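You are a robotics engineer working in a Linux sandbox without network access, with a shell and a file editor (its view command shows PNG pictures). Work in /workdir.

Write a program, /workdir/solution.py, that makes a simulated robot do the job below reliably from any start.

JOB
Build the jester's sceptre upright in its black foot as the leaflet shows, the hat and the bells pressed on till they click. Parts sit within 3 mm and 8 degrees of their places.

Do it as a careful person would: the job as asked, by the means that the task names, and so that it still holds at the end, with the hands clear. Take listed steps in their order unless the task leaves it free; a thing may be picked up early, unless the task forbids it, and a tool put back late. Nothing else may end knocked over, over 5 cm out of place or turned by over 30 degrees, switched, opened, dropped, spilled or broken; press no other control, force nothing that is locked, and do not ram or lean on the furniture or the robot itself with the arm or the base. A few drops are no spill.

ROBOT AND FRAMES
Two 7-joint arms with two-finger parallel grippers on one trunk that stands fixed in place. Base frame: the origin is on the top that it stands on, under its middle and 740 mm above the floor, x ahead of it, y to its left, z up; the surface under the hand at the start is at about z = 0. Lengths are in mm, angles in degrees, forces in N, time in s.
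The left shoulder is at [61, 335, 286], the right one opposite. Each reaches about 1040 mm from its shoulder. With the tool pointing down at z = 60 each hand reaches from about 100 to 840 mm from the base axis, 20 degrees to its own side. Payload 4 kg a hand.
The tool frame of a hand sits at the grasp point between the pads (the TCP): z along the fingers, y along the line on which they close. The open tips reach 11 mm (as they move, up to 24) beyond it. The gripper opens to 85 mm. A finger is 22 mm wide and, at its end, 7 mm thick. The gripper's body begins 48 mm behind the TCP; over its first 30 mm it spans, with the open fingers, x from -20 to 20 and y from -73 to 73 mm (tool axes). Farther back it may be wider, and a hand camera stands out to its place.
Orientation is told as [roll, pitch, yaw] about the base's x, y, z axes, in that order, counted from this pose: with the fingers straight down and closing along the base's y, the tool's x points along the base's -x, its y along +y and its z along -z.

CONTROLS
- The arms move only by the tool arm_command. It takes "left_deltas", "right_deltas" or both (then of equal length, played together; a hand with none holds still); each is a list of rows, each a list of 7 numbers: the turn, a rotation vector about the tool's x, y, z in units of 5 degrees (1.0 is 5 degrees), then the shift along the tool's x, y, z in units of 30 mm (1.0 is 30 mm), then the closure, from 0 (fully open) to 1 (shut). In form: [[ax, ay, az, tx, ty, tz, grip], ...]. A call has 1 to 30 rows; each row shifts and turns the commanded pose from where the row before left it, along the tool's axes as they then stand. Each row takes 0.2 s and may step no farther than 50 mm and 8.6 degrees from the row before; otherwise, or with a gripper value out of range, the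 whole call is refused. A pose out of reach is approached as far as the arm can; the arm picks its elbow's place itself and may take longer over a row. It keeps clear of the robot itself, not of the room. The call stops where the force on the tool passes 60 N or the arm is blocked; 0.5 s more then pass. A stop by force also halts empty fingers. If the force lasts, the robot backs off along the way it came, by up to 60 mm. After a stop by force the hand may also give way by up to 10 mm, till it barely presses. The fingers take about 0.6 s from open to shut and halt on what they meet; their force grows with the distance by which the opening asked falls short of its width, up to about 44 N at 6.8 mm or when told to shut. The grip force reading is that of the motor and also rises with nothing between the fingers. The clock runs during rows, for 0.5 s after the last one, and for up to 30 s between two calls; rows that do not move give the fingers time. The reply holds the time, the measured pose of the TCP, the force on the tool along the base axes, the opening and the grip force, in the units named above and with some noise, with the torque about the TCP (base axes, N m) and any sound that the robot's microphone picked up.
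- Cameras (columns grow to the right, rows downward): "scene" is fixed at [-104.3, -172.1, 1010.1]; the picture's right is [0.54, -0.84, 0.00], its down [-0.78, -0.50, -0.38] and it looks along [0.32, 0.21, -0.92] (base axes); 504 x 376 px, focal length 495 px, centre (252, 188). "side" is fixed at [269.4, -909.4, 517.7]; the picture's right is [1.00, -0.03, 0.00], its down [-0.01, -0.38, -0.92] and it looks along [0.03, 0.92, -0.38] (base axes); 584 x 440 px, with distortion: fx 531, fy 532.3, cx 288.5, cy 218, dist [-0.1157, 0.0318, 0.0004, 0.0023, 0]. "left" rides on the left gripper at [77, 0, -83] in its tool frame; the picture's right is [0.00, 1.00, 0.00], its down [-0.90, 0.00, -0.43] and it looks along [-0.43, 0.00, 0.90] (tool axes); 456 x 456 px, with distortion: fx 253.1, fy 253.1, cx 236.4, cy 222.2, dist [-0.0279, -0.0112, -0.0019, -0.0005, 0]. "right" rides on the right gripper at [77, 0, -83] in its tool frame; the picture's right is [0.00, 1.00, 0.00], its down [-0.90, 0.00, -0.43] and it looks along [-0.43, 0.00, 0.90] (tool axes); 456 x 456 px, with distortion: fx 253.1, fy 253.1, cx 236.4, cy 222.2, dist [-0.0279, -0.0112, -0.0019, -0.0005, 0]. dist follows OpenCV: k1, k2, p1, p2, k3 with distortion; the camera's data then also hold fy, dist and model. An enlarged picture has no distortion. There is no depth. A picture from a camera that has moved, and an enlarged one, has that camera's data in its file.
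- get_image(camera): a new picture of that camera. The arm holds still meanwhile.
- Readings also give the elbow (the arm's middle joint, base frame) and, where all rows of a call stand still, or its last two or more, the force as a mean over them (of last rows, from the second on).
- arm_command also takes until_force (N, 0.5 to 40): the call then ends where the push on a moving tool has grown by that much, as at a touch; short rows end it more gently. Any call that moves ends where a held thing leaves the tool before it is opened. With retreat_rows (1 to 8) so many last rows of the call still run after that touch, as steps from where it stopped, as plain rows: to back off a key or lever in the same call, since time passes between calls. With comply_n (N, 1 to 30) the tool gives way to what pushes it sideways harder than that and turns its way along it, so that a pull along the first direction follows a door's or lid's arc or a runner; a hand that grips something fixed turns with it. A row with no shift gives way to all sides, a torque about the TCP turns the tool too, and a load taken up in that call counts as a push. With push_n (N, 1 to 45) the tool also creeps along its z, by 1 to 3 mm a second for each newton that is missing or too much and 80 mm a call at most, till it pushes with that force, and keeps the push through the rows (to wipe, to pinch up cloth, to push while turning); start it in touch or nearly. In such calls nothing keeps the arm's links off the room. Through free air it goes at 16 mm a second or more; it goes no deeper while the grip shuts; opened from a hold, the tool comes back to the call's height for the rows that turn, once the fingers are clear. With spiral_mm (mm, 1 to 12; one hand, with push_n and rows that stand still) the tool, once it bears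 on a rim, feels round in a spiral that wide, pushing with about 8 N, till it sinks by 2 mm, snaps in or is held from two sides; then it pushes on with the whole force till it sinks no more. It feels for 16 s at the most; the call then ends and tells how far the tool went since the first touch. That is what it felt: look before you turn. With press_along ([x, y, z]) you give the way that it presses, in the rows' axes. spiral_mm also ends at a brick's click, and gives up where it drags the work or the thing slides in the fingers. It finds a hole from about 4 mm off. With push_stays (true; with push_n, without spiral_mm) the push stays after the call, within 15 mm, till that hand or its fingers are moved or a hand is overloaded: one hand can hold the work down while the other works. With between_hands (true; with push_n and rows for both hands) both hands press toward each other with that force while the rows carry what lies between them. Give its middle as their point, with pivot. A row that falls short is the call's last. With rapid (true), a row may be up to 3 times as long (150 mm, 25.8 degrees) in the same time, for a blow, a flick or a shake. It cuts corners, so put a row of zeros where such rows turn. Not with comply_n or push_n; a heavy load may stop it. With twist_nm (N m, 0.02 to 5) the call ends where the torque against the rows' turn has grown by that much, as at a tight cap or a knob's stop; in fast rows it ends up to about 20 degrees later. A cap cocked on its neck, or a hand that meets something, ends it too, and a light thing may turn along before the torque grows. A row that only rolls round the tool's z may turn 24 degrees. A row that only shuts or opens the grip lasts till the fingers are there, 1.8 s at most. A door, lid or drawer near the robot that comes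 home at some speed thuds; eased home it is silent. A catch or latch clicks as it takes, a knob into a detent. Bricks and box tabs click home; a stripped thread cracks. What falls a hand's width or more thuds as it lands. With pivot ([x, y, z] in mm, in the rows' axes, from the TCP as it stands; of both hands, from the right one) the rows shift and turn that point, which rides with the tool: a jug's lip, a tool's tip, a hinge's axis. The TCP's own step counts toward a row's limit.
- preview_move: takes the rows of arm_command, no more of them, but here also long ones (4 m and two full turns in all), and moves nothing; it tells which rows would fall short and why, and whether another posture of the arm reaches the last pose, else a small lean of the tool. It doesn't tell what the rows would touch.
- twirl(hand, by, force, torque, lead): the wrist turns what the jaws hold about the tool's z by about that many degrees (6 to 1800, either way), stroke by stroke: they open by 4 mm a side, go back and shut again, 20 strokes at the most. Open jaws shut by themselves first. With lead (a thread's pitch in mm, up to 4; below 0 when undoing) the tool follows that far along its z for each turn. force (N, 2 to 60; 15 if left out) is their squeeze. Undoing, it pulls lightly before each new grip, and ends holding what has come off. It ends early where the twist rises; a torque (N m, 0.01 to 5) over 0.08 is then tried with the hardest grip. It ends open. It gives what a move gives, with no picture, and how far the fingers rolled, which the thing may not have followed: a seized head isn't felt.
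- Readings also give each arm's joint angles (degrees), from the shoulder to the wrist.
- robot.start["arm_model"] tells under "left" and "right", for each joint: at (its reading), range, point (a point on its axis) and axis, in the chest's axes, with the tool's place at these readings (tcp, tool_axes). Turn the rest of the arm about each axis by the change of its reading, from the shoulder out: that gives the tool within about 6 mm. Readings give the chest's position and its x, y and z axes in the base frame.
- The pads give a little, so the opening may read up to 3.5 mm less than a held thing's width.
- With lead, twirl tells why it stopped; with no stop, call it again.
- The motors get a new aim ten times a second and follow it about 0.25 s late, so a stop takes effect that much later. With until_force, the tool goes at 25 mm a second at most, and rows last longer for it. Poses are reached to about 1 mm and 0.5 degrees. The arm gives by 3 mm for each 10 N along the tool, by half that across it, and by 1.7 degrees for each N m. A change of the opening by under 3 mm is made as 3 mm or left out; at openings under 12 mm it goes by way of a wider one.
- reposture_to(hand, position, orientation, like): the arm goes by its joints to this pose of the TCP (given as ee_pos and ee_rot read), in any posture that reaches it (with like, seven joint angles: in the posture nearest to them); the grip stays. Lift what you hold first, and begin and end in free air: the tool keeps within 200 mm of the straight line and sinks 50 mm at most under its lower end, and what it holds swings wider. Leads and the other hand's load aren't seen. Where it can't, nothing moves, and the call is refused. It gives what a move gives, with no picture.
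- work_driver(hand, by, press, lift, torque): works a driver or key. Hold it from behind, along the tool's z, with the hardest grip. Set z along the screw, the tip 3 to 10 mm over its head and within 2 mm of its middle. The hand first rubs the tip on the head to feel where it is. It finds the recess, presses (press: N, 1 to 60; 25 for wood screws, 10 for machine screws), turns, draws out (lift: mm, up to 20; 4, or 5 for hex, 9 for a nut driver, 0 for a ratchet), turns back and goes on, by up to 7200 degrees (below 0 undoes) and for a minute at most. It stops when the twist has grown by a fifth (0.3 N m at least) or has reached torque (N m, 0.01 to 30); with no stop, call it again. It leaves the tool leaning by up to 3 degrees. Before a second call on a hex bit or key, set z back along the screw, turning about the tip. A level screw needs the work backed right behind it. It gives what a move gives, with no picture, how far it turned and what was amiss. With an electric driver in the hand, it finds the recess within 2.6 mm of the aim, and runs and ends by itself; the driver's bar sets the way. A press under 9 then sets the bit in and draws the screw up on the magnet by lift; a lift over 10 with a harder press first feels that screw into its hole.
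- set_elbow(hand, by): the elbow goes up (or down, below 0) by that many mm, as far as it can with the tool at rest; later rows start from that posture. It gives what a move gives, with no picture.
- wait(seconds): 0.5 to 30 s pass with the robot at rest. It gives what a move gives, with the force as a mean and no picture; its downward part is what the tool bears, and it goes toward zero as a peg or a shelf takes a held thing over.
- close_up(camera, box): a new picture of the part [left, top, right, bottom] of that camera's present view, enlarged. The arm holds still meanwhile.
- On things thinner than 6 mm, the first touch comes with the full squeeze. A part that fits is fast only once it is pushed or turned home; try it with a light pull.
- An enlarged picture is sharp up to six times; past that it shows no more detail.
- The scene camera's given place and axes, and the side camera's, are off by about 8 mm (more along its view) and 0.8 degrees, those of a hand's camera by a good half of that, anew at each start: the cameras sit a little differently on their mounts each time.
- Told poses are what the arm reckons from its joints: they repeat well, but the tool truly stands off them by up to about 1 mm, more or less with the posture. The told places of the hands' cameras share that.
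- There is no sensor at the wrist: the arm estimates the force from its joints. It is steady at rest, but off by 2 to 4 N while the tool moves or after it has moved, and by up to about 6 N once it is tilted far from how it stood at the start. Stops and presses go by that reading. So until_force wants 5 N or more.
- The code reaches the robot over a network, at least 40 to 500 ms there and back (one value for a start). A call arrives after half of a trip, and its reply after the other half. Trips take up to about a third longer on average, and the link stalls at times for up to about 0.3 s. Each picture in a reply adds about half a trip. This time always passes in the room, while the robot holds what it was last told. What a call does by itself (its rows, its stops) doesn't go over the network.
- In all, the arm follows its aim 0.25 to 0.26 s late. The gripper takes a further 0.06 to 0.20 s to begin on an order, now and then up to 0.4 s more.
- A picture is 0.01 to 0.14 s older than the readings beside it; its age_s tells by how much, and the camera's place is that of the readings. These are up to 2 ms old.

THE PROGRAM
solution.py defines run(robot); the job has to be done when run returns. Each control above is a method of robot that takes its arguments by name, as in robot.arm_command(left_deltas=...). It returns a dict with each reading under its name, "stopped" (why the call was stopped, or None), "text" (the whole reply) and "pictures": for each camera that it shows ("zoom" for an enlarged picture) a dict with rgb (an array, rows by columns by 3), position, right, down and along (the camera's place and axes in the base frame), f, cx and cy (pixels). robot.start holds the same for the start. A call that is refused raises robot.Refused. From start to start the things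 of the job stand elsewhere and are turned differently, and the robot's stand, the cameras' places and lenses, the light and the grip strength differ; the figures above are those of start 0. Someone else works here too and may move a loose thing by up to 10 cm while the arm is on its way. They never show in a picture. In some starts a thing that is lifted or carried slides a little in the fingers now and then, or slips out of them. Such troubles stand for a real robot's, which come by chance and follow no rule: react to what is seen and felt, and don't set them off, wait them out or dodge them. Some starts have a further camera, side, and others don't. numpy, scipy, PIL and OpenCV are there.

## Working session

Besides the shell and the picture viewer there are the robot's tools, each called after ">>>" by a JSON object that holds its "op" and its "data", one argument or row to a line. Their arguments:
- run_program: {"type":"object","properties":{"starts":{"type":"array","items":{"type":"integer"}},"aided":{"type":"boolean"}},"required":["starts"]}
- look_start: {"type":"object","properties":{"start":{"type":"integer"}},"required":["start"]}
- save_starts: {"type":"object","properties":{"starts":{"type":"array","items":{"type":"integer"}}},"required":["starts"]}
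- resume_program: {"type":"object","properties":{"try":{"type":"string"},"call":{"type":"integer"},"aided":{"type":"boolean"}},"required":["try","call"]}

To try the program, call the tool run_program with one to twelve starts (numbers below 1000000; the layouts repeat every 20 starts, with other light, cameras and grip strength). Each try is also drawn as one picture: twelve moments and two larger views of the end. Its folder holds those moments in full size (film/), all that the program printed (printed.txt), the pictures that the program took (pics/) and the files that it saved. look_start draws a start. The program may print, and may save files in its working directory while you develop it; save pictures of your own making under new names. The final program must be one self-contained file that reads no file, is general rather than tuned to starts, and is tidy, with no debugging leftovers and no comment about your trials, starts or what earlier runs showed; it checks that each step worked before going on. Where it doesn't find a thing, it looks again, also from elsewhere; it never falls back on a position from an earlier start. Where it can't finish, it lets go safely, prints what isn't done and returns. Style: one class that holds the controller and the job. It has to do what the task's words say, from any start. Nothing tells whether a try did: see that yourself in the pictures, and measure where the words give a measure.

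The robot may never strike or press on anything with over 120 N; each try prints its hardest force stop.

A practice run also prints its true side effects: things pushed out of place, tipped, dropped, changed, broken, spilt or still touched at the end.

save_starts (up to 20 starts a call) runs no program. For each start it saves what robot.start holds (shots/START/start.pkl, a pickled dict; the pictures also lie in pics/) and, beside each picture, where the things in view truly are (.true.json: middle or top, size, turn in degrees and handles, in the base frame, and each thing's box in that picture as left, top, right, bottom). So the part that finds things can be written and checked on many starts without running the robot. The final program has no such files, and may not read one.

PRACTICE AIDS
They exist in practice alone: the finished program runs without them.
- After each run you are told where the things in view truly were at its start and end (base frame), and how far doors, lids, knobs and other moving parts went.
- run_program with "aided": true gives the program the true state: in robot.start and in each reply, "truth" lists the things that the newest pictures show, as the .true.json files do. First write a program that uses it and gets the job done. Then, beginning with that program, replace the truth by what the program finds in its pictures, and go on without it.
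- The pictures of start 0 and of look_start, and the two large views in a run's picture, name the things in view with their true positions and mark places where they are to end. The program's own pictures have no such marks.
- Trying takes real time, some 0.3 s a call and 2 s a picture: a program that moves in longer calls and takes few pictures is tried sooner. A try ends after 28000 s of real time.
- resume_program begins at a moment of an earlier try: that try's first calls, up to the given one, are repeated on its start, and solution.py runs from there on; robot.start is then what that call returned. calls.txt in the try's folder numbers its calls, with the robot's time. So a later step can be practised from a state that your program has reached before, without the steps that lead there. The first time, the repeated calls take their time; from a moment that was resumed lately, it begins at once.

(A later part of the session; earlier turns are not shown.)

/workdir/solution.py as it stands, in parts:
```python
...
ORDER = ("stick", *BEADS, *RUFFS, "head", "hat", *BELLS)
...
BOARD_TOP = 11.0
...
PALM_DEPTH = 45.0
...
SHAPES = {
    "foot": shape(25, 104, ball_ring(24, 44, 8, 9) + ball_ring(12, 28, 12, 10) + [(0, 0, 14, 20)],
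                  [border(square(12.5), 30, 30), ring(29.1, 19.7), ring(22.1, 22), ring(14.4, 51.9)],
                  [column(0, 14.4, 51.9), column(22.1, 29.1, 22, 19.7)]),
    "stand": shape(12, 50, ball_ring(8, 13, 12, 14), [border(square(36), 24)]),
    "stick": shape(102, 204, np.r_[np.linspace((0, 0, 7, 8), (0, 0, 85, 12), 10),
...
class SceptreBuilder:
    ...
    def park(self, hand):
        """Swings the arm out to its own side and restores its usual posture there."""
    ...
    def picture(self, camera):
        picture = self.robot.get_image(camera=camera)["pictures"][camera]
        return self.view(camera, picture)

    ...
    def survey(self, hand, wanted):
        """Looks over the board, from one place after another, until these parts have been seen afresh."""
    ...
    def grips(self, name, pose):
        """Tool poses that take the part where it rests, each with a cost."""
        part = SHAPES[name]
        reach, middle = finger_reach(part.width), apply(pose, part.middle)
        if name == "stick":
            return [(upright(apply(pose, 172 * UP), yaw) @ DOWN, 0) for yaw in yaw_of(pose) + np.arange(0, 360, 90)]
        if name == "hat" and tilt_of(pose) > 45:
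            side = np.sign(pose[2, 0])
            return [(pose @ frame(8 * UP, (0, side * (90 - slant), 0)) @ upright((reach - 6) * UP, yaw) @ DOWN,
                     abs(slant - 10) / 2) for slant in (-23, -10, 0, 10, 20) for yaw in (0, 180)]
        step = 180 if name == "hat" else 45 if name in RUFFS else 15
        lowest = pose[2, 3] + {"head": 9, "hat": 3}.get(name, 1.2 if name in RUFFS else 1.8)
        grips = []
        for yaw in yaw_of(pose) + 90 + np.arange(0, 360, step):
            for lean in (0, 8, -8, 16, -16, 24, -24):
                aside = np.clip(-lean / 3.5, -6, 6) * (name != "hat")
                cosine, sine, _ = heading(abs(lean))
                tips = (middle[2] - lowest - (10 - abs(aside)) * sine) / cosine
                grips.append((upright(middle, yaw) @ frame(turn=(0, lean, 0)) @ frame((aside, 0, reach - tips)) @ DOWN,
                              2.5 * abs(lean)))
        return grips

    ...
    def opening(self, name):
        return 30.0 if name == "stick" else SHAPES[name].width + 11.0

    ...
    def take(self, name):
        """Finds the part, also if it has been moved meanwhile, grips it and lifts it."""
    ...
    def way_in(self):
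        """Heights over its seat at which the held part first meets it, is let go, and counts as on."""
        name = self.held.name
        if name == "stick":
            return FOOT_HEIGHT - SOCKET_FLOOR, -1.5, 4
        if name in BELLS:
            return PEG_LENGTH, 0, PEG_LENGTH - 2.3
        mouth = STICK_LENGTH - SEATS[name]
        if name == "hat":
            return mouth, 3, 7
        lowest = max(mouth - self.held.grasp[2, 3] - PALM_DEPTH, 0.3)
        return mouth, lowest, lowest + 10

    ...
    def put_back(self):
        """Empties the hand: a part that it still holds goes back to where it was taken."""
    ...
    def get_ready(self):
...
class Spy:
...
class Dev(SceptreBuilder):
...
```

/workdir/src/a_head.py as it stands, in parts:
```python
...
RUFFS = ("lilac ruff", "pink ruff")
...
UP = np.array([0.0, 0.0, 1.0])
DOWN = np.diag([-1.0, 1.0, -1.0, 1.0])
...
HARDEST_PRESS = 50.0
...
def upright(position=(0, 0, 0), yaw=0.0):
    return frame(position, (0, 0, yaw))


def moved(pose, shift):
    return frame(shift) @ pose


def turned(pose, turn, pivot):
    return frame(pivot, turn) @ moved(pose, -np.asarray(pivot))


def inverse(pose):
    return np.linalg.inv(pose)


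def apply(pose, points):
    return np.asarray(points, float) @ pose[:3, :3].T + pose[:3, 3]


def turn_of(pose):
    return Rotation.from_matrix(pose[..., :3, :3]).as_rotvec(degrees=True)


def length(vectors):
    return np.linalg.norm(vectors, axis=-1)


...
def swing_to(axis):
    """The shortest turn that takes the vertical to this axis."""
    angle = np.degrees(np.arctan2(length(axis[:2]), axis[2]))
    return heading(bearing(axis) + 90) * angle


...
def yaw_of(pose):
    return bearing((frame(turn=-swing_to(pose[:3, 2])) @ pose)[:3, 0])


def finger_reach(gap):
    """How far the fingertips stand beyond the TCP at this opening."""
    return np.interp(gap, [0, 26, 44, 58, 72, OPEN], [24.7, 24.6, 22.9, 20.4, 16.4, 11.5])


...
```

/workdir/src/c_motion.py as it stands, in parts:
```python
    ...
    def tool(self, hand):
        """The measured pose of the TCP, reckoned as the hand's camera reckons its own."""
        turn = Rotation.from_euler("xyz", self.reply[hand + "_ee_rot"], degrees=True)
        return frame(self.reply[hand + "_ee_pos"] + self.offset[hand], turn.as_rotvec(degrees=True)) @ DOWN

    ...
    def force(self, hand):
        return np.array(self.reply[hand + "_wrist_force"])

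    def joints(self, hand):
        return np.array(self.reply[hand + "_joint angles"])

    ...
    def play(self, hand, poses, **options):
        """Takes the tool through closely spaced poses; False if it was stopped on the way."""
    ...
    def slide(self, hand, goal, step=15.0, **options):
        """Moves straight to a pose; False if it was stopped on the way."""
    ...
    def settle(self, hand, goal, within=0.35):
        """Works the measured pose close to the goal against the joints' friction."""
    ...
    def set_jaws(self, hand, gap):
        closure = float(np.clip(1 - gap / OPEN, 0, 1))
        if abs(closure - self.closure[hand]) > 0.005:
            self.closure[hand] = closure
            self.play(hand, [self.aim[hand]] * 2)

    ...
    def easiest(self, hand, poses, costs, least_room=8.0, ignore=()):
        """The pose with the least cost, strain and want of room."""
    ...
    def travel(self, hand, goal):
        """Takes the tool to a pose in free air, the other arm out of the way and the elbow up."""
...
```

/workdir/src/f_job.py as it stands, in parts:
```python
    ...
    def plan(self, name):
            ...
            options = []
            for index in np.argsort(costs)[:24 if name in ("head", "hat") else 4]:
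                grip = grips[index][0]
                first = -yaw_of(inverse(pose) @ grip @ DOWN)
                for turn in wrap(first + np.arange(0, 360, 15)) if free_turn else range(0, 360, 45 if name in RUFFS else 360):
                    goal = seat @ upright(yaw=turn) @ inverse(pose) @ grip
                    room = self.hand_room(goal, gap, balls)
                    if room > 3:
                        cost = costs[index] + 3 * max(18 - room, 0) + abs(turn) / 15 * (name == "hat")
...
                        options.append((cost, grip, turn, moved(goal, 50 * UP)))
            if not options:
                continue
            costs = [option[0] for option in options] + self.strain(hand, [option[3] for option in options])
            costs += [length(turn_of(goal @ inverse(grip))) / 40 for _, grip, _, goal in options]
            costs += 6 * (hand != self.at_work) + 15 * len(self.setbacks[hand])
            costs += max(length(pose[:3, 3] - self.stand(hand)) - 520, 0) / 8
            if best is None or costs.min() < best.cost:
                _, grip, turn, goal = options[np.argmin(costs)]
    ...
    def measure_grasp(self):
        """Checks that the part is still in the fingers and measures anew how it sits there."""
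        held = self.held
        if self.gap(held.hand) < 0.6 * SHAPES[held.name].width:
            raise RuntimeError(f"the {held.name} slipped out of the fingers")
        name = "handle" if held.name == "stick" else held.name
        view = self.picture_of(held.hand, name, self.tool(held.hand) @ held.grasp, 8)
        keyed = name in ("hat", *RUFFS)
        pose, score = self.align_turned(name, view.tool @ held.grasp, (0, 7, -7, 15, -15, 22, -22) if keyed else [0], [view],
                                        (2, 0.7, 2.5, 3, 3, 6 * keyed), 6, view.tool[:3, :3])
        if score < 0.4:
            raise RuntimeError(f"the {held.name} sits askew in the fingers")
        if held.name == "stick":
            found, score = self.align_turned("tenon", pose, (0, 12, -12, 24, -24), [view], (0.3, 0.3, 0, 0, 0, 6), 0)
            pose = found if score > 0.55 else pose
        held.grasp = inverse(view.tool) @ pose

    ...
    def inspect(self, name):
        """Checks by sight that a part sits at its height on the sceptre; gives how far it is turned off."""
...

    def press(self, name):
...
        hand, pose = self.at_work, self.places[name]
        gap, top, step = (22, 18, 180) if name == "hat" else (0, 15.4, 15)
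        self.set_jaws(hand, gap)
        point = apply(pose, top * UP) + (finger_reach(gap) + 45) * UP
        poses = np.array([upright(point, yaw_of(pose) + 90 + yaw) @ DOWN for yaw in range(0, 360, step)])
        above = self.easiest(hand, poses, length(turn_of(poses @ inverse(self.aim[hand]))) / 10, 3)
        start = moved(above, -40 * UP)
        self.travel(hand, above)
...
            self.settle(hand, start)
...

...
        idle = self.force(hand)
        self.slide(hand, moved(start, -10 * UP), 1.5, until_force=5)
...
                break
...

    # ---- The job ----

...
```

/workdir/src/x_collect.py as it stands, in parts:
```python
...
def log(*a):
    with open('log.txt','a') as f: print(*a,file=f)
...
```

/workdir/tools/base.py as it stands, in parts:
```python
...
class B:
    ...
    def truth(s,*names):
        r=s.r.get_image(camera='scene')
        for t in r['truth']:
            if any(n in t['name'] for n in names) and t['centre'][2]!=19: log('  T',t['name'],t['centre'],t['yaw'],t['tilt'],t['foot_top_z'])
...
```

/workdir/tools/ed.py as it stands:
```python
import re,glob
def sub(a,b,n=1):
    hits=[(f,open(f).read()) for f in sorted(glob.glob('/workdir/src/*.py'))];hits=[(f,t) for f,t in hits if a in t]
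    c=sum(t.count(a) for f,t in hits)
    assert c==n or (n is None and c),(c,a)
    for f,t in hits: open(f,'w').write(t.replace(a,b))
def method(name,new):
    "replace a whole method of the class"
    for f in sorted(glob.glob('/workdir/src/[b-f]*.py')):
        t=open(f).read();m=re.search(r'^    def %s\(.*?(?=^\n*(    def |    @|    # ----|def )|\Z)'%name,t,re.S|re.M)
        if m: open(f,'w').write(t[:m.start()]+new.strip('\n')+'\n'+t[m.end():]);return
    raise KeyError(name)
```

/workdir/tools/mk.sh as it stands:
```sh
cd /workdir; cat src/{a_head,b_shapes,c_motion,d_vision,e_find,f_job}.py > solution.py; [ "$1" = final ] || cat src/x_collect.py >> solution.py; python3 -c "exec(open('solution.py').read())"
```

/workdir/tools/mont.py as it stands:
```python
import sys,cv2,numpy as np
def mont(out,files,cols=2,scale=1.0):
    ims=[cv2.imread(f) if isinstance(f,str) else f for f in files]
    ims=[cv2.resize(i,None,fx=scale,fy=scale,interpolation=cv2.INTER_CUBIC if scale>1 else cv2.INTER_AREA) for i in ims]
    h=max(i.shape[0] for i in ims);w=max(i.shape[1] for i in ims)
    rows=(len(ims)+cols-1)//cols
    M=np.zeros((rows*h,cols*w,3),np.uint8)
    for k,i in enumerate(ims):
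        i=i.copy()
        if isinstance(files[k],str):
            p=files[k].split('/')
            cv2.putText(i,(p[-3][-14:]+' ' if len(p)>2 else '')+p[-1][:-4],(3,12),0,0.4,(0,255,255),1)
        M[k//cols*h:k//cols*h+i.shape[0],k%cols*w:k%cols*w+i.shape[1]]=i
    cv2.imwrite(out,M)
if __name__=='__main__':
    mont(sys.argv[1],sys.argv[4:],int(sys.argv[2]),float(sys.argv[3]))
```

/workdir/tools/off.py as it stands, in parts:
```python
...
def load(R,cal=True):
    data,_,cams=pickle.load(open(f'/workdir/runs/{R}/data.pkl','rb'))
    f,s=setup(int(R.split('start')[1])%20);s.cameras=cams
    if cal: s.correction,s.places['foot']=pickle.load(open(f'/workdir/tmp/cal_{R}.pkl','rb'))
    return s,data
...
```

>>> {"op": "resume_program", "data": {
  "try": "014_start35",
  "call": 524,
  "aided": true
}}

```text
start 35: the program ran to its end; ended at 815 s after 37 calls; force stops 0; side effects: none; picture: runs/015_start35/film.png
truly, at the start (base frame, mm): striped stick middle [418.0, -335.0, 117.0], turned -90.0 degrees; green bead middle [381.0, -71.0, 19.0], turned -8.0 degrees; yellow bead middle [315.0, 71.0, 19.0], turned -36.0 degrees; red bead middle [341.0, 17.0, 19.0], turned -90.0 degrees; large lilac ruff middle [408.0, -10.0, 23.0], turned -90.0 degrees; small pink ruff middle [398.0, 80.0, 23.0], turned -90.0 degrees; jester head middle [408.0, -120.0, 30.0], turned -90.0 degrees; jester hat middle [427.0, -213.0, 23.0], turned 34.0 degrees; gold bell middle [255.0, -299.0, 19.0], turned 57.0 degrees; gold bell middle [340.0, -264.0, 19.0], turned -77.0 degrees; gold bell middle [305.0, -303.0, 19.0], turned 26.0 degrees; teal painting t-shirt middle [570.0, -614.0, 36.0], its own corners (two of the hem, then the upper outer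 ends) [[649.0, -609.0, 5.0], [577.0, -618.0, 5.0], [521.0, -516.0, 5.0], [625.0, -691.0, 5.0]], the middle of its top edge [486.0, -591.0, 9.0], 20% lying open; shirt basket middle [573.0, -605.0, 45.0], turned 90.0 degrees; folded teal t-shirt middle [313.0, -655.0, 31.0], turned -89.0 degrees; folded teal t-shirt middle [323.0, -651.0, 10.0], turned -91.0 degrees; sceptre leaflet middle [617.0, -122.0, 133.0], turned -86.0 degrees
truly, at the end (base frame, mm): striped stick middle [298.0, -120.0, 123.0], turned -90.0 degrees; green bead middle [298.0, -120.0, 119.0], turned -25.0 degrees; yellow bead middle [298.0, -120.0, 134.0], turned -30.0 degrees; red bead middle [298.0, -119.0, 150.0], turned -86.0 degrees; large lilac ruff middle [298.0, -119.0, 162.0], turned -90.0 degrees; small pink ruff middle [299.0, -119.0, 169.0], turned -90.0 degrees; jester head middle [299.0, -120.0, 191.0], turned -89.0 degrees; jester hat middle [298.0, -120.0, 236.0], turned -90.0 degrees; gold bell middle [298.0, -80.0, 258.0], turned 57.0 degrees; gold bell middle [298.0, -120.0, 263.0], turned -76.0 degrees; gold bell middle [298.0, -159.0, 259.0], turned 26.0 degrees; iron foot middle [298.0, -120.0, 26.0], turned -90.0 degrees; sceptre work board middle [343.0, -120.0, 18.0], turned -90.0 degrees; folded teal t-shirt middle [313.0, -655.0, 31.0], turned -89.0 degrees; folded teal t-shirt middle [323.0, -651.0, 10.0], turned -91.0 degrees; sceptre leaflet middle [617.0, -122.0, 133.0], turned -86.0 degrees
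```

```bash
cd /workdir && cut -c1-130 $(ls -d runs/* | tail -1)/log.txt | tr -s ' '
```

```text
 press #3 bell 3
 T [ 299.9 -158.3 314.8] aim [ 299.9 -158.3 314.8] [0. 0.1] [ 2.4 -0.4 -0.2] None
 T [ 299. -158.2 335.5] aim [ 299.9 -158.3 314.8] [0. 0.1] [2.8 1.3 1.3] None
 T [ 298.7 -158.7 296. ] aim [ 299.2 -158.4 335.4] [0. 0.1] [1.3 0. 1.8] None
 T [ 299.9 -158.4 296. ] aim [ 299.2 -158.4 295.4] [0. 0.1] [1.7 0.2 2.3] None
 T [ 298.9 -158.6 294.8] aim [ 299.6 -158.2 295. ] [0. 0.1] [2.3 0.6 2.3] None
 T [ 298.9 -158.7 294.9] aim [ 299.1 -158.2 294.6] [0. 0.1] [2.4 0.4 2.2] None
 T [ 299.8 -158.4 295.7] aim [ 299.3 -158.1 295. ] [0. 0.1] [ 1.7 -0.7 2.1] None
 T [ 299.3 -157.7 295.6] aim [ 299.5 -157.9 295.4] [0. 0.1] [ 1.9 -0.4 2.3] None
 T [ 299.3 -157.8 295.5] aim [ 299.1 -157.9 295.2] [0. 0.1] [ 1.9 -0.5 2.4] None
 T [ 298.8 -159.4 290.9] aim [ 299.2 -158.4 295.4] [-0.2 0.1] [ 1.8 -0.9 4.7] stopped in row 7 (left hand): the force on the
 T [ 299.5 -158.4 290.5] aim [ 298.8 -159.4 290.9] [-0.4 0. ] [ 1.8 -1.5 7.1] None
 T [ 299.2 -158.3 290.4] aim [ 299.3 -158.3 288.9] [-0.5 -0.1] [ 1.1 -1.7 8.8] None
 T [ 298.8 -158. 290.3] aim [ 299.2 -158.3 290.4] [-0.7 -0.2] [ 1.2 -2.2 11.2] None
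 T [ 299.5 -158.5 290.1] aim [ 298.8 -158. 290.3] [-0.8 -0.2] [ 0.7 -2.5 13.7] None
 T [ 299. -159. 289.9] aim [ 299.5 -158.5 290.1] [-1. -0.3] [ 1. -2.7 17.2] None
 T [ 299.2 -158.6 289.9] aim [ 299. -159. 289.9] [-1.1 -0.3] [ 1.2 -2.8 18.7] None
 T [ 298.5 -158.4 289.7] aim [ 299.2 -158.6 289.9] [-1.3 -0.4] [ 1. -4. 21.2] None
 T [ 299.3 -158.1 289.2] aim [ 298.5 -158.4 289.7] [-1.4 -0.5] [ 0.8 -3.7 22.6] None
 T [ 298.9 -157.9 289.1] aim [ 299. -157.9 287.7] [-1.6 -0.5] [ 0.4 -4. 24.2] None
 T [ 299.3 -158.4 288.9] aim [ 298.9 -157.9 289.1] [-1.7 -0.6] [ 1. -4.1 26.6] None
 T [ 298.7 -158.4 288.8] aim [ 299.3 -158.4 288.9] [-1.9 -0.7] [ 0.6 -4.6 28.9] None
 T [ 298.8 -158.2 288.8] aim [ 298.7 -158.4 288.8] [-2. -0.8] [ 0.8 -4.7 31.2] None
 T [ 299. -158.1 288.7] aim [ 298.8 -158.2 288.8] [-2.3 -0.9] [ 0.8 -5.8 34.2] None
 T [ 299.2 -158.3 288.6] aim [ 299. -158.1 288.7] [-2.4 -0.9] [ 0.9 -5.8 36.3] None
 T [ 298.8 -157.2 288.7] aim [ 299.2 -158.3 288.6] [-2.6 -1. ] [ 1.9 -6.1 38.8] None
 T [ 298.9 -157.6 288.6] aim [ 298.8 -157.2 288.7] [-2.7 -1.1] [ 1.8 -6.5 40.9] None
 T [ 298.6 -157.7 288.5] aim [ 298.9 -157.6 288.6] [-2.9 -1.2] [ 1.9 -7.2 43.9] None
 T [ 298.7 -158.5 288.1] aim [ 298.6 -157.7 288.5] [-3.1 -1.2] [ 2.1 -7.5 46.6] None
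 T [ 299.1 -157.7 288.2] aim [ 298.7 -158.5 288.1] [-3.3 -1.3] [ 2.1 -7.7 49.6] None
 T [ 298.6 -156.8 288.2] aim [ 299.1 -157.7 288.2] [-3.5 -1.4] [ 2.3 -8.7 52.2] None
 T [ 298.3 -157.6 288.1] aim [ 298.6 -156.8 288.2] [-3.5 -1.4] [ 2.1 -8. 53.7] None
 T [ 298.4 -149.8 308.7] aim [ 298.3 -157.6 288.1] [-0.2 0.1] [ 1.2 -0.2 1.2] None
 inspect #36 bell 3
 fit bell 3 0 (298.5,-157.8,252.1 y-0.0 t0.1) 0.75 err [0.5 1.2 0.6] y-0 T0
[59.9 32.3 -7. 62.2 3.6 85.5 24. ]
real 116
```

```bash
cd /workdir && cat > tmp/e.py <<'E'
exec(open('tools/ed.py').read())
method('press','''
    def press(self, name):
        """Sets the fingertips on the hat's band or on a bell and presses it home."""
        hand, pose = self.at_work, self.places[name]
        gap, top, step = (22, 18, 180) if name == "hat" else (0, 15.4, 15)
        self.set_jaws(hand, gap)
        point = apply(pose, top * UP) + (finger_reach(gap) + 45) * UP
        poses = np.array([upright(point, yaw_of(pose) + 90 + yaw) @ DOWN for yaw in range(0, 360, step)])
        above = self.easiest(hand, poses, length(turn_of(poses @ inverse(self.aim[hand]))) / 10, 3)
        start = moved(above, -40 * UP)
        self.travel(hand, above)
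        if self.slide(hand, start, 5, until_force=8):
            self.settle(hand, start)
            self.push_till_click(hand, start, finger_reach(gap) * UP)
        self.slide(hand, above, 10)

    def push_till_click(self, hand, start, tip):
        """Pushes down harder and harder, keeping the yielding tool upright, in place and free of side load."""
        idle = self.force(hand)
        self.slide(hand, moved(start, -10 * UP), 1.5, until_force=5)
        aim = self.aim[hand]
        while not self.clicked:
            push, drift = self.force(hand) - idle, apply(self.tool(hand), tip) - apply(start, tip)
            aim = turned(aim, turn_of(start @ inverse(self.tool(hand))), apply(aim, tip))
            aim = moved(aim, (0.15 * push - 0.5 * drift) * (1, 1, 0) - 2 * UP)
            if push[2] > HARDEST_PRESS or drift[2] < -11 or length(drift[:2]) > 4 or not self.play(hand, [aim]):
                break
            self.aim[hand] = aim
        self.slide(hand, start, 5)
''')
sub("(0, 7, -7, 15, -15) if keyed","(0, 7, -7, 15, -15, 22, -22) if keyed")
sub('''+ abs(turn) / 15 * (name == "hat")
''','''+ abs(turn) / 15 * (name == "hat")
                        cost += 60 * (name in RUFFS and turn != 0)
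''')
E
python3 tmp/e.py; python3 tools/resume.py 014_35 116 <<'E'
note=s.note
def n2(rep):
    note(rep);log('   T',s.tool(hand)[:3,3].round(1),'aim',s.aim[hand][:3,3].round(1),swing_to(-s.tool(hand)[:3,2])[:2].round(1),s.force(hand),rep['stopped'])
s.note=n2
s.press('bell 3');s.inspect('bell 3');log(s.joints(hand))
E
```

```text
(no output)
```

>>> {"op": "resume_program", "data": {
  "try": "014_start35",
  "call": 524,
  "aided": true
}}

```text
start 35: the program ran to its end; ended at 804 s after 25 calls; force stops 0; side effects: none; picture: runs/016_start35/film.png
truly, at the start (base frame, mm): striped stick middle [418.0, -335.0, 117.0], turned -90.0 degrees; green bead middle [381.0, -71.0, 19.0], turned -8.0 degrees; yellow bead middle [315.0, 71.0, 19.0], turned -36.0 degrees; red bead middle [341.0, 17.0, 19.0], turned -90.0 degrees; large lilac ruff middle [408.0, -10.0, 23.0], turned -90.0 degrees; small pink ruff middle [398.0, 80.0, 23.0], turned -90.0 degrees; jester head middle [408.0, -120.0, 30.0], turned -90.0 degrees; jester hat middle [427.0, -213.0, 23.0], turned 34.0 degrees; gold bell middle [255.0, -299.0, 19.0], turned 57.0 degrees; gold bell middle [340.0, -264.0, 19.0], turned -77.0 degrees; gold bell middle [305.0, -303.0, 19.0], turned 26.0 degrees; teal painting t-shirt middle [570.0, -614.0, 36.0], its own corners (two of the hem, then the upper outer ends) [[649.0, -609.0, 5.0], [577.0, -618.0, 5.0], [521.0, -516.0, 5.0], [625.0, -691.0, 5.0]], the middle of its top edge [486.0, -591.0, 9.0], 20% lying open; shirt basket middle [573.0, -605.0, 45.0], turned 90.0 degrees; folded teal t-shirt middle [313.0, -655.0, 31.0], turned -89.0 degrees; folded teal t-shirt middle [323.0, -651.0, 10.0], turned -91.0 degrees;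 sceptre leaflet middle [617.0, -122.0, 133.0], turned -86.0 degrees
truly, at the end (base frame, mm): striped stick middle [298.0, -120.0, 123.0], turned -90.0 degrees; green bead middle [298.0, -120.0, 119.0], turned -25.0 degrees; yellow bead middle [298.0, -120.0, 134.0], turned -30.0 degrees; red bead middle [298.0, -119.0, 150.0], turned -86.0 degrees; large lilac ruff middle [298.0, -119.0, 162.0], turned -90.0 degrees; small pink ruff middle [299.0, -119.0, 169.0], turned -90.0 degrees; jester head middle [299.0, -120.0, 191.0], turned -89.0 degrees; jester hat middle [298.0, -120.0, 236.0], turned -90.0 degrees; gold bell middle [298.0, -80.0, 258.0], turned 57.0 degrees; gold bell middle [298.0, -120.0, 263.0], turned -76.0 degrees; gold bell middle [298.0, -160.0, 258.0], turned 26.0 degrees; iron foot middle [298.0, -120.0, 26.0], turned -90.0 degrees; folded teal t-shirt middle [313.0, -655.0, 31.0], turned -89.0 degrees; sceptre work board middle [343.0, -120.0, 18.0], turned -90.0 degrees; folded teal t-shirt middle [323.0, -651.0, 10.0], turned -91.0 degrees; sceptre leaflet middle [617.0, -122.0, 133.0], turned -86.0 degrees
```

```bash
cd /workdir && cut -c1-130 $(ls -d runs/* | tail -1)/log.txt | tr -s ' ' | tail -n +9
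```

```text
 T [ 299.2 -159.3 290.1] aim [ 299.5 -158. 284.7] [ 0.2 -0. ] [ 2. -1.9 12.9] None
 T [ 299.1 -159.9 289.8] aim [ 299.3 -157.8 282.7] [-0.1 -0.2] [ 1.8 -2.5 15.4] None
 T [ 299.7 -160.3 289.7] aim [ 299.4 -157.6 280.7] [-0.3 -0.3] [ 2.1 -3.7 17.3] None
 T [ 299.2 -160.3 289.5] aim [ 299.6 -157.2 278.7] [0. 0.2] [ 1.2 -5. 21.2] None
 T [ 300.2 -160.7 289.2] aim [ 299.5 -156.8 276.7] [-0.2 -0. ] [ 1. -5.4 23.4] None
 T [ 298.9 -160. 288.8] aim [ 299.5 -156.6 274.7] [-0.2 -0.2] [ 0.1 -6.4 24.3] None
 T [ 299.4 -161. 288.6] aim [ 298.9 -156.3 272.7] [-0.4 0.2] [ 0.2 -6.3 26.4] None
 T [ 298.8 -161. 288.6] aim [ 299. -156.5 270.7] [ 0.1 -0. ] [ 0.6 -7.3 28.7] None
 T [ 299. -162.1 288.2] aim [ 298.7 -156.2 268.7] [-0.3 -0.3] [ 1.2 -6.5 31.3] None
 T [ 299.6 -161.1 288.6] aim [ 298.8 -156. 266.7] [0. 0.1] [ 1.5 -6.3 33.7] None
 ! 22 arm_command heard: snap
 T [ 299.3 -161.1 288.4] aim [ 298.9 -155.2 264.7] [-0.1 -0.2] [ 1.1 -7.2 36.5] None
 T [ 298.7 -158.8 295.5] aim [ 298.7 -154.7 262.7] [ 0. -0.] [2.3 0.3 0.5] None
 T [ 298.8 -158.4 335.1] aim [ 299.2 -158.4 295.4] [ 0. -0.] [-0.2 0.9 0.8] None
 inspect #24 bell 3
 fit bell 3 0 (299.0,-158.1,251.0 y0.0 t0.1) 0.71 err [1. 1.9 0.5] y0 T0
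[60.7 33.5 -6.7 55.3 3.7 91.4 23.8]
real 84
```

```bash
cd /workdir && cat > tmp/e.py <<'E'
exec(open('tools/ed.py').read())
sub('(0.15 * push - 0.5 * drift)','(0.12 * push - 0.5 * drift)')
sub('length(drift[:2]) > 4 or','length(drift[:2]) > 6 or')
E
python3 tmp/e.py; bash tools/mk.sh; cat > tools/slides.py <<'E'
exec(open('/workdir/tools/off.py').read())
for d in sorted(glob.glob(f'/workdir/runs/{sys.argv[1]}*')):
    data=pickle.load(open(d+'/data.pkl','rb'))[0];o=[]
    for a,b in zip(data,data[1:]):
        if a[1] and a[1]==b[1]:
            c=apply(inverse(a[6]),18*UP);sh=apply(b[6],c)-apply(a[6],c);t=turn_of(b[6]@inverse(a[6]))
            if length(sh)>1.6 or length(t)>3: o.append(f"{a[1]}@{a[0]} {sh.round(1)} {t.round()}")
    if o: print(d[-3:],' | '.join(' '.join(x.split()) for x in o))
E
python3 tools/slides.py "01[234]"
```

```text
t20 stick@lower [-0. -0.2 -0.1] [-0. 0. 8.] | head@grip [ 0.5 0.2 -0. ] [0. 0. 7.] | head@lower [-0.2 0.1 0.4] [-0. 1. -5.] | hat@grip [-2.3 0.3 -2. ] [0. 0. 0.]
t22 head@lower [-0.1 -0.1 -3.4] [ 0. 0. -1.] | head@lower [-0.1 0.2 -0. ] [ 0. 0. 15.]
t23 hat@grip [-1.5 -0.2 -0.6] [ 1. -0. -0.]
t24 green bead@lower [-0.2 0. -7.7] [ 1. -0. -0.] | head@lower [ 0. -0. 0.] [ 0. 0. -5.] | hat@grip [-1.3 1. -1.8] [-0. 0. 0.]
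t27 head@lower [-0. -0.1 0. ] [ 0. -0. 7.] | hat@grip [-1.6 -0.3 -1.2] [-0. 0. 0.]
t30 green bead@lower [-0.4 -0.1 -1. ] [-1. -4. 0.] | head@grip [ 0.4 -0.3 -0.3] [ -1. -0. -15.] | hat@grip [-1.4 0.9 -1.2] [ 0. 0. -1.]
t34 head@lower [ 0. -0.1 -0. ] [0. 0. 5.] | head@lower [-0.2 0. 0.4] [ 0. 1. -5.] | hat@grip [-1. -0. -1.6] [ 0. 0. -0.]
t29 hat@grip [-1.2 -0.1 -1.3] [-1. 0. -0.]
t31 stick@insert [ 0.1 -0.1 -0.3] [ -0. -0. -10.]
t32 hat@grip [-2. -0.4 -2.2] [-0. 0. 1.]
t33 lilac ruff@insert [0.4 0.1 1.9] [ 1. 0. 22.] | hat@grip [-1.4 -0.1 -1.1] [0. 0. 1.] | hat@insert [-0.1 -0.1 -1.2] [ 6. 2. -0.] | bell 1@insert [ 1.9 -0. -0.7] [-0. -1. 0.]
t35 hat@grip [-1.9 0.1 -2.1] [ 0. 0. -0.]
t36 hat@grip [-1.2 0.7 -1.1] [-0. 0. 0.]
t37 hat@grip [-1.6 0.4 -2. ] [0. 0. 0.]
t38 hat@grip [ 1.5 -0. -1.5] [-1. 0. -1.]
t45 stick@insert [ 0.2 -0.2 -0.1] [ 0. -0. 7.] | hat@insert [-0.1 0. -0.3] [-0. 0. -5.]
```

```bash
cd /workdir && cat > tmp/e.py <<'E'
exec(open('tools/ed.py').read())
sub('''        lowest = pose[2, 3] + {"head": 9, "hat": 3}.get(name, 1.2 if name in RUFFS else 1.8)
''','''        lowest = pose[2, 3] + {"head": 7, "hat": 3}.get(name, 1.6)
        if name in RUFFS and pose[2, 3] > BOARD_TOP + 6:
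            lowest -= 5.5
''')
sub('''        lowest = max(mouth - self.held.grasp[2, 3] - PALM_DEPTH, 0.3)
''','''        tips = finger_reach(SHAPES[name].width) + 1.5
        lowest = max(max(mouth - PALM_DEPTH, tips) - self.held.grasp[2, 3], 0.3)
''')
E
python3 tmp/e.py; bash tools/mk.sh; cat >> solution.py <<'E'
def run(robot):
    s=Dev(Spy(robot));t=time.time();s.data=[]
    try:
        s.get_ready();rng=np.random.default_rng(int(abs(s.places['head'][0,3])))
        for n in ORDER[::-1]:
            try:
                s.survey(s.at_work,[n]) if n not in s.places else 0
                s.take(n);h=s.held.hand;up=rng.choice([0,60,180])*(n!='stick')
                s.slide(h,moved(s.aim[h],up*UP))
                g=turned(moved(s.aim[h],(*rng.normal(0,9,2),0)),(*rng.normal(0,8,2),0),s.aim[h][:3,3])
                s.closure[h]=1-(s.opening(n)+5)/85;s.slide(h,g,7);s.held=None;s.note(s.robot.wait(seconds=4));s.aim[h]=s.tool(h);s.picture(h)
                log('DROP',n,up)
            except RuntimeError as e: log('FAIL',e);s.put_back()
        s.park(s.at_work);s.robot.get_image(camera='scene')
        for n in ORDER: log('TRUTH',n,s.robot.truth[n])
    finally:
        pickle.dump((s.data,None,s.cameras),open('data.pkl','wb'));log('real',round(time.time()-t))
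E
```

```text
(no output)
```

>>> {"op": "run_program", "data": {
  "starts": [1,2,3,6],
  "aided": true
}}

```text
start 1: the program ran to its end; ended at 400 s after 268 calls; force stops 0; side effects: none; picture: runs/017_start1/film.png
truly, at the start (base frame, mm): striped stick middle [418.0, -285.0, 117.0], turned -90.0 degrees; green bead middle [260.0, 15.0, 19.0], turned -145.0 degrees; yellow bead middle [298.0, 128.0, 19.0], turned 81.0 degrees; red bead middle [341.0, 67.0, 19.0], turned -90.0 degrees; large lilac ruff middle [408.0, 40.0, 23.0], turned -90.0 degrees; small pink ruff middle [398.0, 130.0, 23.0], turned -90.0 degrees; jester head middle [421.0, -58.0, 30.0], turned -143.0 degrees; jester hat middle [388.0, -185.0, 36.0], turned -90.0 degrees; gold bell middle [331.0, -207.0, 19.0], turned -13.0 degrees; gold bell middle [430.0, -152.0, 19.0], turned 110.0 degrees; gold bell middle [342.0, -253.0, 19.0], turned -60.0 degrees; sceptre leaflet middle [623.0, -76.0, 133.0], turned -92.0 degrees; teal painting t-shirt middle [570.0, -564.0, 36.0], its own corners (two of the hem, then the upper outer ends) [[649.0, -559.0, 5.0], [577.0, -568.0, 5.0], [521.0, -466.0, 5.0], [625.0, -641.0, 5.0]], the middle of its top edge [486.0, -541.0, 9.0], 20% lying open; shirt basket middle [573.0, -555.0, 45.0], turned 90.0 degrees; folded teal t-shirt middle [313.0, -605.0, 31.0], turned -89.0 degrees; folded teal t-shirt middle [323.0, -601.0, 10.0], turned -91.0 degrees
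truly, at the end (base frame, mm): striped stick middle [411.0, -396.0, 23.0], turned 90.0 degrees; green bead middle [247.0, 40.0, 24.0], turned -166.0 degrees; yellow bead middle [163.0, 189.0, 8.0], turned 62.0 degrees; red bead middle [331.0, 50.0, 19.0], turned 12.0 degrees; large lilac ruff middle [400.0, 40.0, 23.0], turned -88.0 degrees; small pink ruff middle [367.0, 102.0, 15.0], turned -97.0 degrees; jester head middle [482.0, -297.0, 22.0], turned 96.0 degrees; jester hat middle [389.0, -184.0, 36.0], turned -90.0 degrees; gold bell middle [294.0, -252.0, 19.0], turned -59.0 degrees; gold bell middle [453.0, -204.0, 18.0], turned 46.0 degrees; gold bell middle [346.0, -254.0, 19.0], turned -60.0 degrees; folded teal t-shirt middle [313.0, -605.0, 31.0], turned -89.0 degrees; folded teal t-shirt middle [323.0, -601.0, 10.0], turned -91.0 degrees; red tape gun middle [187.0, -836.0, 29.0], turned 10.0 degrees; teal painting t-shirt middle [570.0, -564.0, 36.0], its own corners (two of the hem, then the upper outer ends) [[649.0, -559.0, 5.0], [577.0, -568.0, 5.0], [521.0, -466.0, 5.0], [625.0, -641.0, 5.0]], the middle of its top edge [486.0, -541.0, 9.0], 20% lying open

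start 2: the program ran to its end; ended at 498 s after 288 calls; force stops 0; side effects: js bead red on the floor; picture: runs/017_start2/film.png
truly, at the start (base frame, mm): striped stick middle [418.0, -235.0, 117.0], turned -90.0 degrees; green bead middle [332.0, 165.0, 19.0], turned 49.0 degrees; yellow bead middle [284.0, 84.0, 19.0], turned -127.0 degrees; red bead middle [277.0, 177.0, 19.0], turned -67.0 degrees; large lilac ruff middle [408.0, 90.0, 23.0], turned -90.0 degrees; small pink ruff middle [398.0, 180.0, 23.0], turned -90.0 degrees; jester head middle [422.0, -31.0, 30.0], turned 175.0 degrees; jester hat middle [388.0, -135.0, 36.0], turned -90.0 degrees; gold bell middle [346.0, -118.0, 19.0], turned -133.0 degrees; gold bell middle [271.0, -203.0, 19.0], turned 160.0 degrees; gold bell middle [360.0, -216.0, 19.0], turned 24.0 degrees; teal painting t-shirt middle [570.0, -514.0, 36.0], its own corners (two of the hem, then the upper outer ends) [[649.0, -509.0, 5.0], [577.0, -518.0, 5.0], [521.0, -416.0, 5.0], [625.0, -591.0, 5.0]], the middle of its top edge [486.0, -491.0, 9.0], 20% lying open; shirt basket middle [573.0, -505.0, 45.0], turned 90.0 degrees; sceptre leaflet middle [610.0, -49.0, 133.0], turned -86.0 degrees; sceptre work board middle [343.0, -20.0, 18.0], turned -90.0 degrees; iron foot middle [298.0, -20.0, 26.0], turned -90.0 degrees
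truly, at the end (base frame, mm): striped stick middle [517.0, -265.0, 23.0], turned -113.0 degrees; green bead middle [310.0, 170.0, 19.0], turned 46.0 degrees; yellow bead middle [275.0, 101.0, 24.0], turned -147.0 degrees; red bead middle [-481.0, -11.0, -727.0], turned -134.0 degrees; large lilac ruff middle [422.0, 87.0, 22.0], turned -90.0 degrees; small pink ruff middle [398.0, 181.0, 23.0], turned -90.0 degrees; jester head middle [490.0, -38.0, 19.0], turned -17.0 degrees; jester hat middle [398.0, -131.0, 36.0], turned -82.0 degrees; gold bell middle [335.0, -87.0, 18.0], turned 143.0 degrees; gold bell middle [270.0, -202.0, 19.0], turned 167.0 degrees; gold bell middle [371.0, -288.0, 19.0], turned -6.0 degrees; folded teal t-shirt middle [313.0, -555.0, 31.0], turned -89.0 degrees; folded teal t-shirt middle [323.0, -551.0, 10.0], turned -91.0 degrees; red tape gun middle [187.0, -786.0, 29.0], turned 10.0 degrees

start 3: the program ran to its end; ended at 455 s after 295 calls; force stops 0; side effects: none; picture: runs/017_start3/film.png
truly, at the start (base frame, mm): striped stick middle [418.0, -185.0, 117.0], turned -90.0 degrees; green bead middle [340.0, 113.0, 19.0], turned 179.0 degrees; yellow bead middle [262.0, 138.0, 19.0], turned -103.0 degrees; red bead middle [341.0, 167.0, 19.0], turned -90.0 degrees; large lilac ruff middle [408.0, 140.0, 23.0], turned -90.0 degrees; small pink ruff middle [398.0, 230.0, 23.0], turned -90.0 degrees; jester head middle [402.0, -9.0, 30.0], turned -30.0 degrees; jester hat middle [258.0, -170.0, 23.0], turned 172.0 degrees; gold bell middle [377.0, -74.0, 19.0], turned 124.0 degrees; gold bell middle [417.0, -140.0, 19.0], turned -165.0 degrees; gold bell middle [340.0, -180.0, 19.0], turned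 97.0 degrees; sceptre leaflet middle [606.0, -14.0, 133.0], turned -86.0 degrees; sceptre work board middle [343.0, 30.0, 18.0], turned -90.0 degrees; iron foot middle [298.0, 30.0, 26.0], turned -90.0 degrees; teal painting t-shirt middle [570.0, -464.0, 36.0], its own corners (two of the hem, then the upper outer ends) [[649.0, -459.0, 5.0], [577.0, -468.0, 5.0], [521.0, -366.0, 5.0], [625.0, -541.0, 5.0]], the middle of its top edge [486.0, -441.0, 9.0], 20% lying open; shirt basket middle [573.0, -455.0, 45.0], turned 90.0 degrees
truly, at the end (base frame, mm): striped stick middle [418.0, -185.0, 117.0], turned -90.0 degrees; green bead middle [374.0, 132.0, 19.0], turned -162.0 degrees; yellow bead middle [415.0, 25.0, 19.0], turned 1.0 degrees; red bead middle [336.0, 166.0, 24.0], turned -66.0 degrees; large lilac ruff middle [413.0, 142.0, 23.0], turned -89.0 degrees; small pink ruff middle [322.0, 333.0, 10.0], turned -107.0 degrees; jester head middle [404.0, -9.0, 30.0], turned -42.0 degrees; jester hat middle [269.0, -161.0, 23.0], turned 174.0 degrees; gold bell middle [296.0, -78.0, 18.0], turned 91.0 degrees; gold bell middle [440.0, -160.0, 19.0], turned -102.0 degrees; gold bell middle [378.0, -57.0, 19.0], turned -109.0 degrees; red tape gun middle [187.0, -736.0, 29.0], turned 10.0 degrees; folded teal t-shirt middle [313.0, -505.0, 31.0], turned -89.0 degrees; folded teal t-shirt middle [323.0, -501.0, 10.0], turned -91.0 degrees; brown carton left top flap middle [278.0, -910.0, 8.0], turned to 0.0 degrees (shut 90.0, open 0.0)
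truly, parts that move: brown carton left top flap turns from 90 (shut) to 0 (open) degrees: 0 at the start, 0 to 0 on the way, 0 at the end

start 6: the program ran to its end; ended at 421 s after 276 calls; force stops 0; side effects: none; picture: runs/017_start6/film.png
truly, at the start (base frame, mm): striped stick middle [368.0, -185.0, 117.0], turned -90.0 degrees; green bead middle [203.0, 123.0, 19.0], turned 22.0 degrees; yellow bead middle [224.0, 176.0, 19.0], turned -176.0 degrees; red bead middle [265.0, -58.0, 19.0], turned 166.0 degrees; large lilac ruff middle [358.0, 140.0, 23.0], turned -90.0 degrees; small pink ruff middle [348.0, 230.0, 23.0], turned -90.0 degrees; jester head middle [348.0, 3.0, 30.0], turned 88.0 degrees; jester hat middle [338.0, -85.0, 36.0], turned -90.0 degrees; gold bell middle [219.0, -109.0, 19.0], turned 38.0 degrees; gold bell middle [293.0, -139.0, 19.0], turned 178.0 degrees; gold bell middle [209.0, -149.0, 19.0], turned 95.0 degrees; sceptre leaflet middle [549.0, -6.0, 133.0], turned -87.0 degrees; sceptre work board middle [293.0, 30.0, 18.0], turned -90.0 degrees; iron foot middle [248.0, 30.0, 26.0], turned -90.0 degrees; teal painting t-shirt middle [520.0, -464.0, 36.0], its own corners (two of the hem, then the upper outer ends) [[599.0, -460.0, 5.0], [527.0, -468.0, 5.0], [471.0, -366.0, 5.0], [575.0, -541.0, 5.0]], the middle of its top edge [436.0, -441.0, 9.0], 20% lying open; shirt basket middle [523.0, -455.0, 45.0], turned 90.0 degrees
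truly, at the end (base frame, mm): striped stick middle [190.0, -309.0, 11.0], turned 91.0 degrees; green bead middle [202.0, 127.0, 19.0], turned 21.0 degrees; yellow bead middle [263.0, 112.0, 19.0], turned 179.0 degrees; red bead middle [54.0, -208.0, 8.0], turned -170.0 degrees; large lilac ruff middle [350.0, 155.0, 21.0], turned -91.0 degrees; small pink ruff middle [396.0, 167.0, 15.0], turned 2.0 degrees; jester head middle [338.0, 49.0, 33.0], turned -107.0 degrees; jester hat middle [285.0, -164.0, 23.0], turned -9.0 degrees; gold bell middle [166.0, -403.0, 9.0], turned 76.0 degrees; gold bell middle [377.0, -127.0, 18.0], turned -124.0 degrees; gold bell middle [217.0, -153.0, 19.0], turned 50.0 degrees; folded teal t-shirt middle [263.0, -505.0, 31.0], turned -89.0 degrees; red tape gun middle [137.0, -736.0, 29.0], turned 10.0 degrees; folded teal t-shirt middle [273.0, -501.0, 10.0], turned -91.0 degrees; teal painting t-shirt middle [520.0, -464.0, 36.0], its own corners (two of the hem, then the upper outer ends) [[599.0, -460.0, 5.0], [527.0, -468.0, 5.0], [471.0, -366.0, 5.0], [575.0, -541.0, 5.0]], the middle of its top edge [436.0, -441.0, 9.0], 20% lying open; brown carton left top flap middle [228.0, -910.0, 8.0], turned to 0.0 degrees (shut 90.0, open 0.0)
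truly, parts that move: brown carton left top flap turns from 90 (shut) to 0 (open) degrees: 0 at the start, 0 to 0 on the way, 0 at the end
```

```bash
cd /workdir && bash tools/mk.sh; grep -h TRUTH runs/017_start1/log.txt | head -1; for d in runs/017*; do echo $d; grep -h "DROP\|FAIL" $d/log.txt | tr '\n' ' '; echo; grep -h TRUTH $d/log.txt | python3 -c "
import sys
for l in sys.stdin:
    t=eval(l[l.index('{'):]);print(l[6:l.index('{')],t['centre'],t['tilt'],end='; ')
print()"; done
```

```text
TRUTH stick {'name': 'striped stick', 'centre': [411.0, -396.0, 23.0], 'size': [22.0, 22.0, 204.0], 'yaw': 90.0, 'tilt': 101, 'foot_top_z': [-8.0, 53.0]}
runs/017_start1
DROP bell 3 60 DROP bell 2 180 DROP bell 1 0 DROP hat 0 DROP head 60 DROP pink ruff 0 DROP lilac ruff 0 DROP red bead 0 DROP yellow bead 180 DROP green bead 60 DROP stick 0 
stick  [411.0, -396.0, 23.0] 101; green bead  [247.0, 40.0, 24.0] 66; yellow bead  [163.0, 189.0, 8.0] 0; red bead  [331.0, 50.0, 19.0] 180; lilac ruff  [400.0, 40.0, 23.0] 0; pink ruff  [367.0, 102.0, 15.0] 0; head  [482.0, -297.0, 22.0] 39; hat  [389.0, -184.0, 36.0] 0; bell 1  [294.0, -252.0, 19.0] 0; bell 2  [453.0, -204.0, 18.0] 164; bell 3  [346.0, -254.0, 19.0] 0; 
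runs/017_start2
DROP bell 3 60 DROP bell 2 180 DROP bell 1 0 DROP hat 0 DROP head 60 DROP pink ruff 0 DROP lilac ruff 0 DROP red bead 0 DROP yellow bead 180 DROP green bead 60 DROP stick 0 
stick  [517.0, -265.0, 23.0] 102; green bead  [310.0, 170.0, 19.0] 0; yellow bead  [275.0, 101.0, 24.0] 104; red bead  [-481.0, -11.0, -727.0] 85; lilac ruff  [422.0, 87.0, 22.0] 15; pink ruff  [398.0, 181.0, 23.0] 0; head  [490.0, -38.0, 19.0] 180; hat  [398.0, -131.0, 36.0] 0; bell 1  [335.0, -87.0, 18.0] 132; bell 2  [270.0, -202.0, 19.0] 0; bell 3  [371.0, -288.0, 19.0] 94; 
runs/017_start3
DROP bell 3 180 DROP bell 2 0 DROP bell 1 180 DROP hat 60 DROP head 60 DROP pink ruff 60 DROP lilac ruff 60 DROP red bead 0 DROP yellow bead 180 DROP green bead 180 DROP stick 0 
stick  [418.0, -185.0, 117.0] 0; green bead  [374.0, 132.0, 19.0] 180; yellow bead  [415.0, 25.0, 19.0] 180; red bead  [336.0, 166.0, 24.0] 57; lilac ruff  [413.0, 142.0, 23.0] 0; pink ruff  [322.0, 333.0, 10.0] 161; head  [404.0, -9.0, 30.0] 0; hat  [269.0, -161.0, 23.0] 113; bell 1  [296.0, -78.0, 18.0] 152; bell 2  [440.0, -160.0, 19.0] 100; bell 3  [378.0, -57.0, 19.0] 120; 
runs/017_start6
DROP bell 3 180 DROP bell 2 0 DROP bell 1 60 DROP hat 180 DROP head 0 DROP pink ruff 180 DROP lilac ruff 60 DROP red bead 180 FAIL the fingers missed the yellow bead DROP green bead 180 DROP stick 0 
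stick  [190.0, -309.0, 11.0] 88; green bead  [202.0, 127.0, 19.0] 0; yellow bead  [263.0, 112.0, 19.0] 0; red bead  [54.0, -208.0, 8.0] 0; lilac ruff  [350.0, 155.0, 21.0] 14; pink ruff  [396.0, 167.0, 15.0] 180; head  [338.0, 49.0, 33.0] 96; hat  [285.0, -164.0, 23.0] 113; bell 1  [217.0, -153.0, 19.0] 136; bell 2  [377.0, -127.0, 18.0] 164; bell 3  [166.0, -403.0, 9.0] 77; 
```

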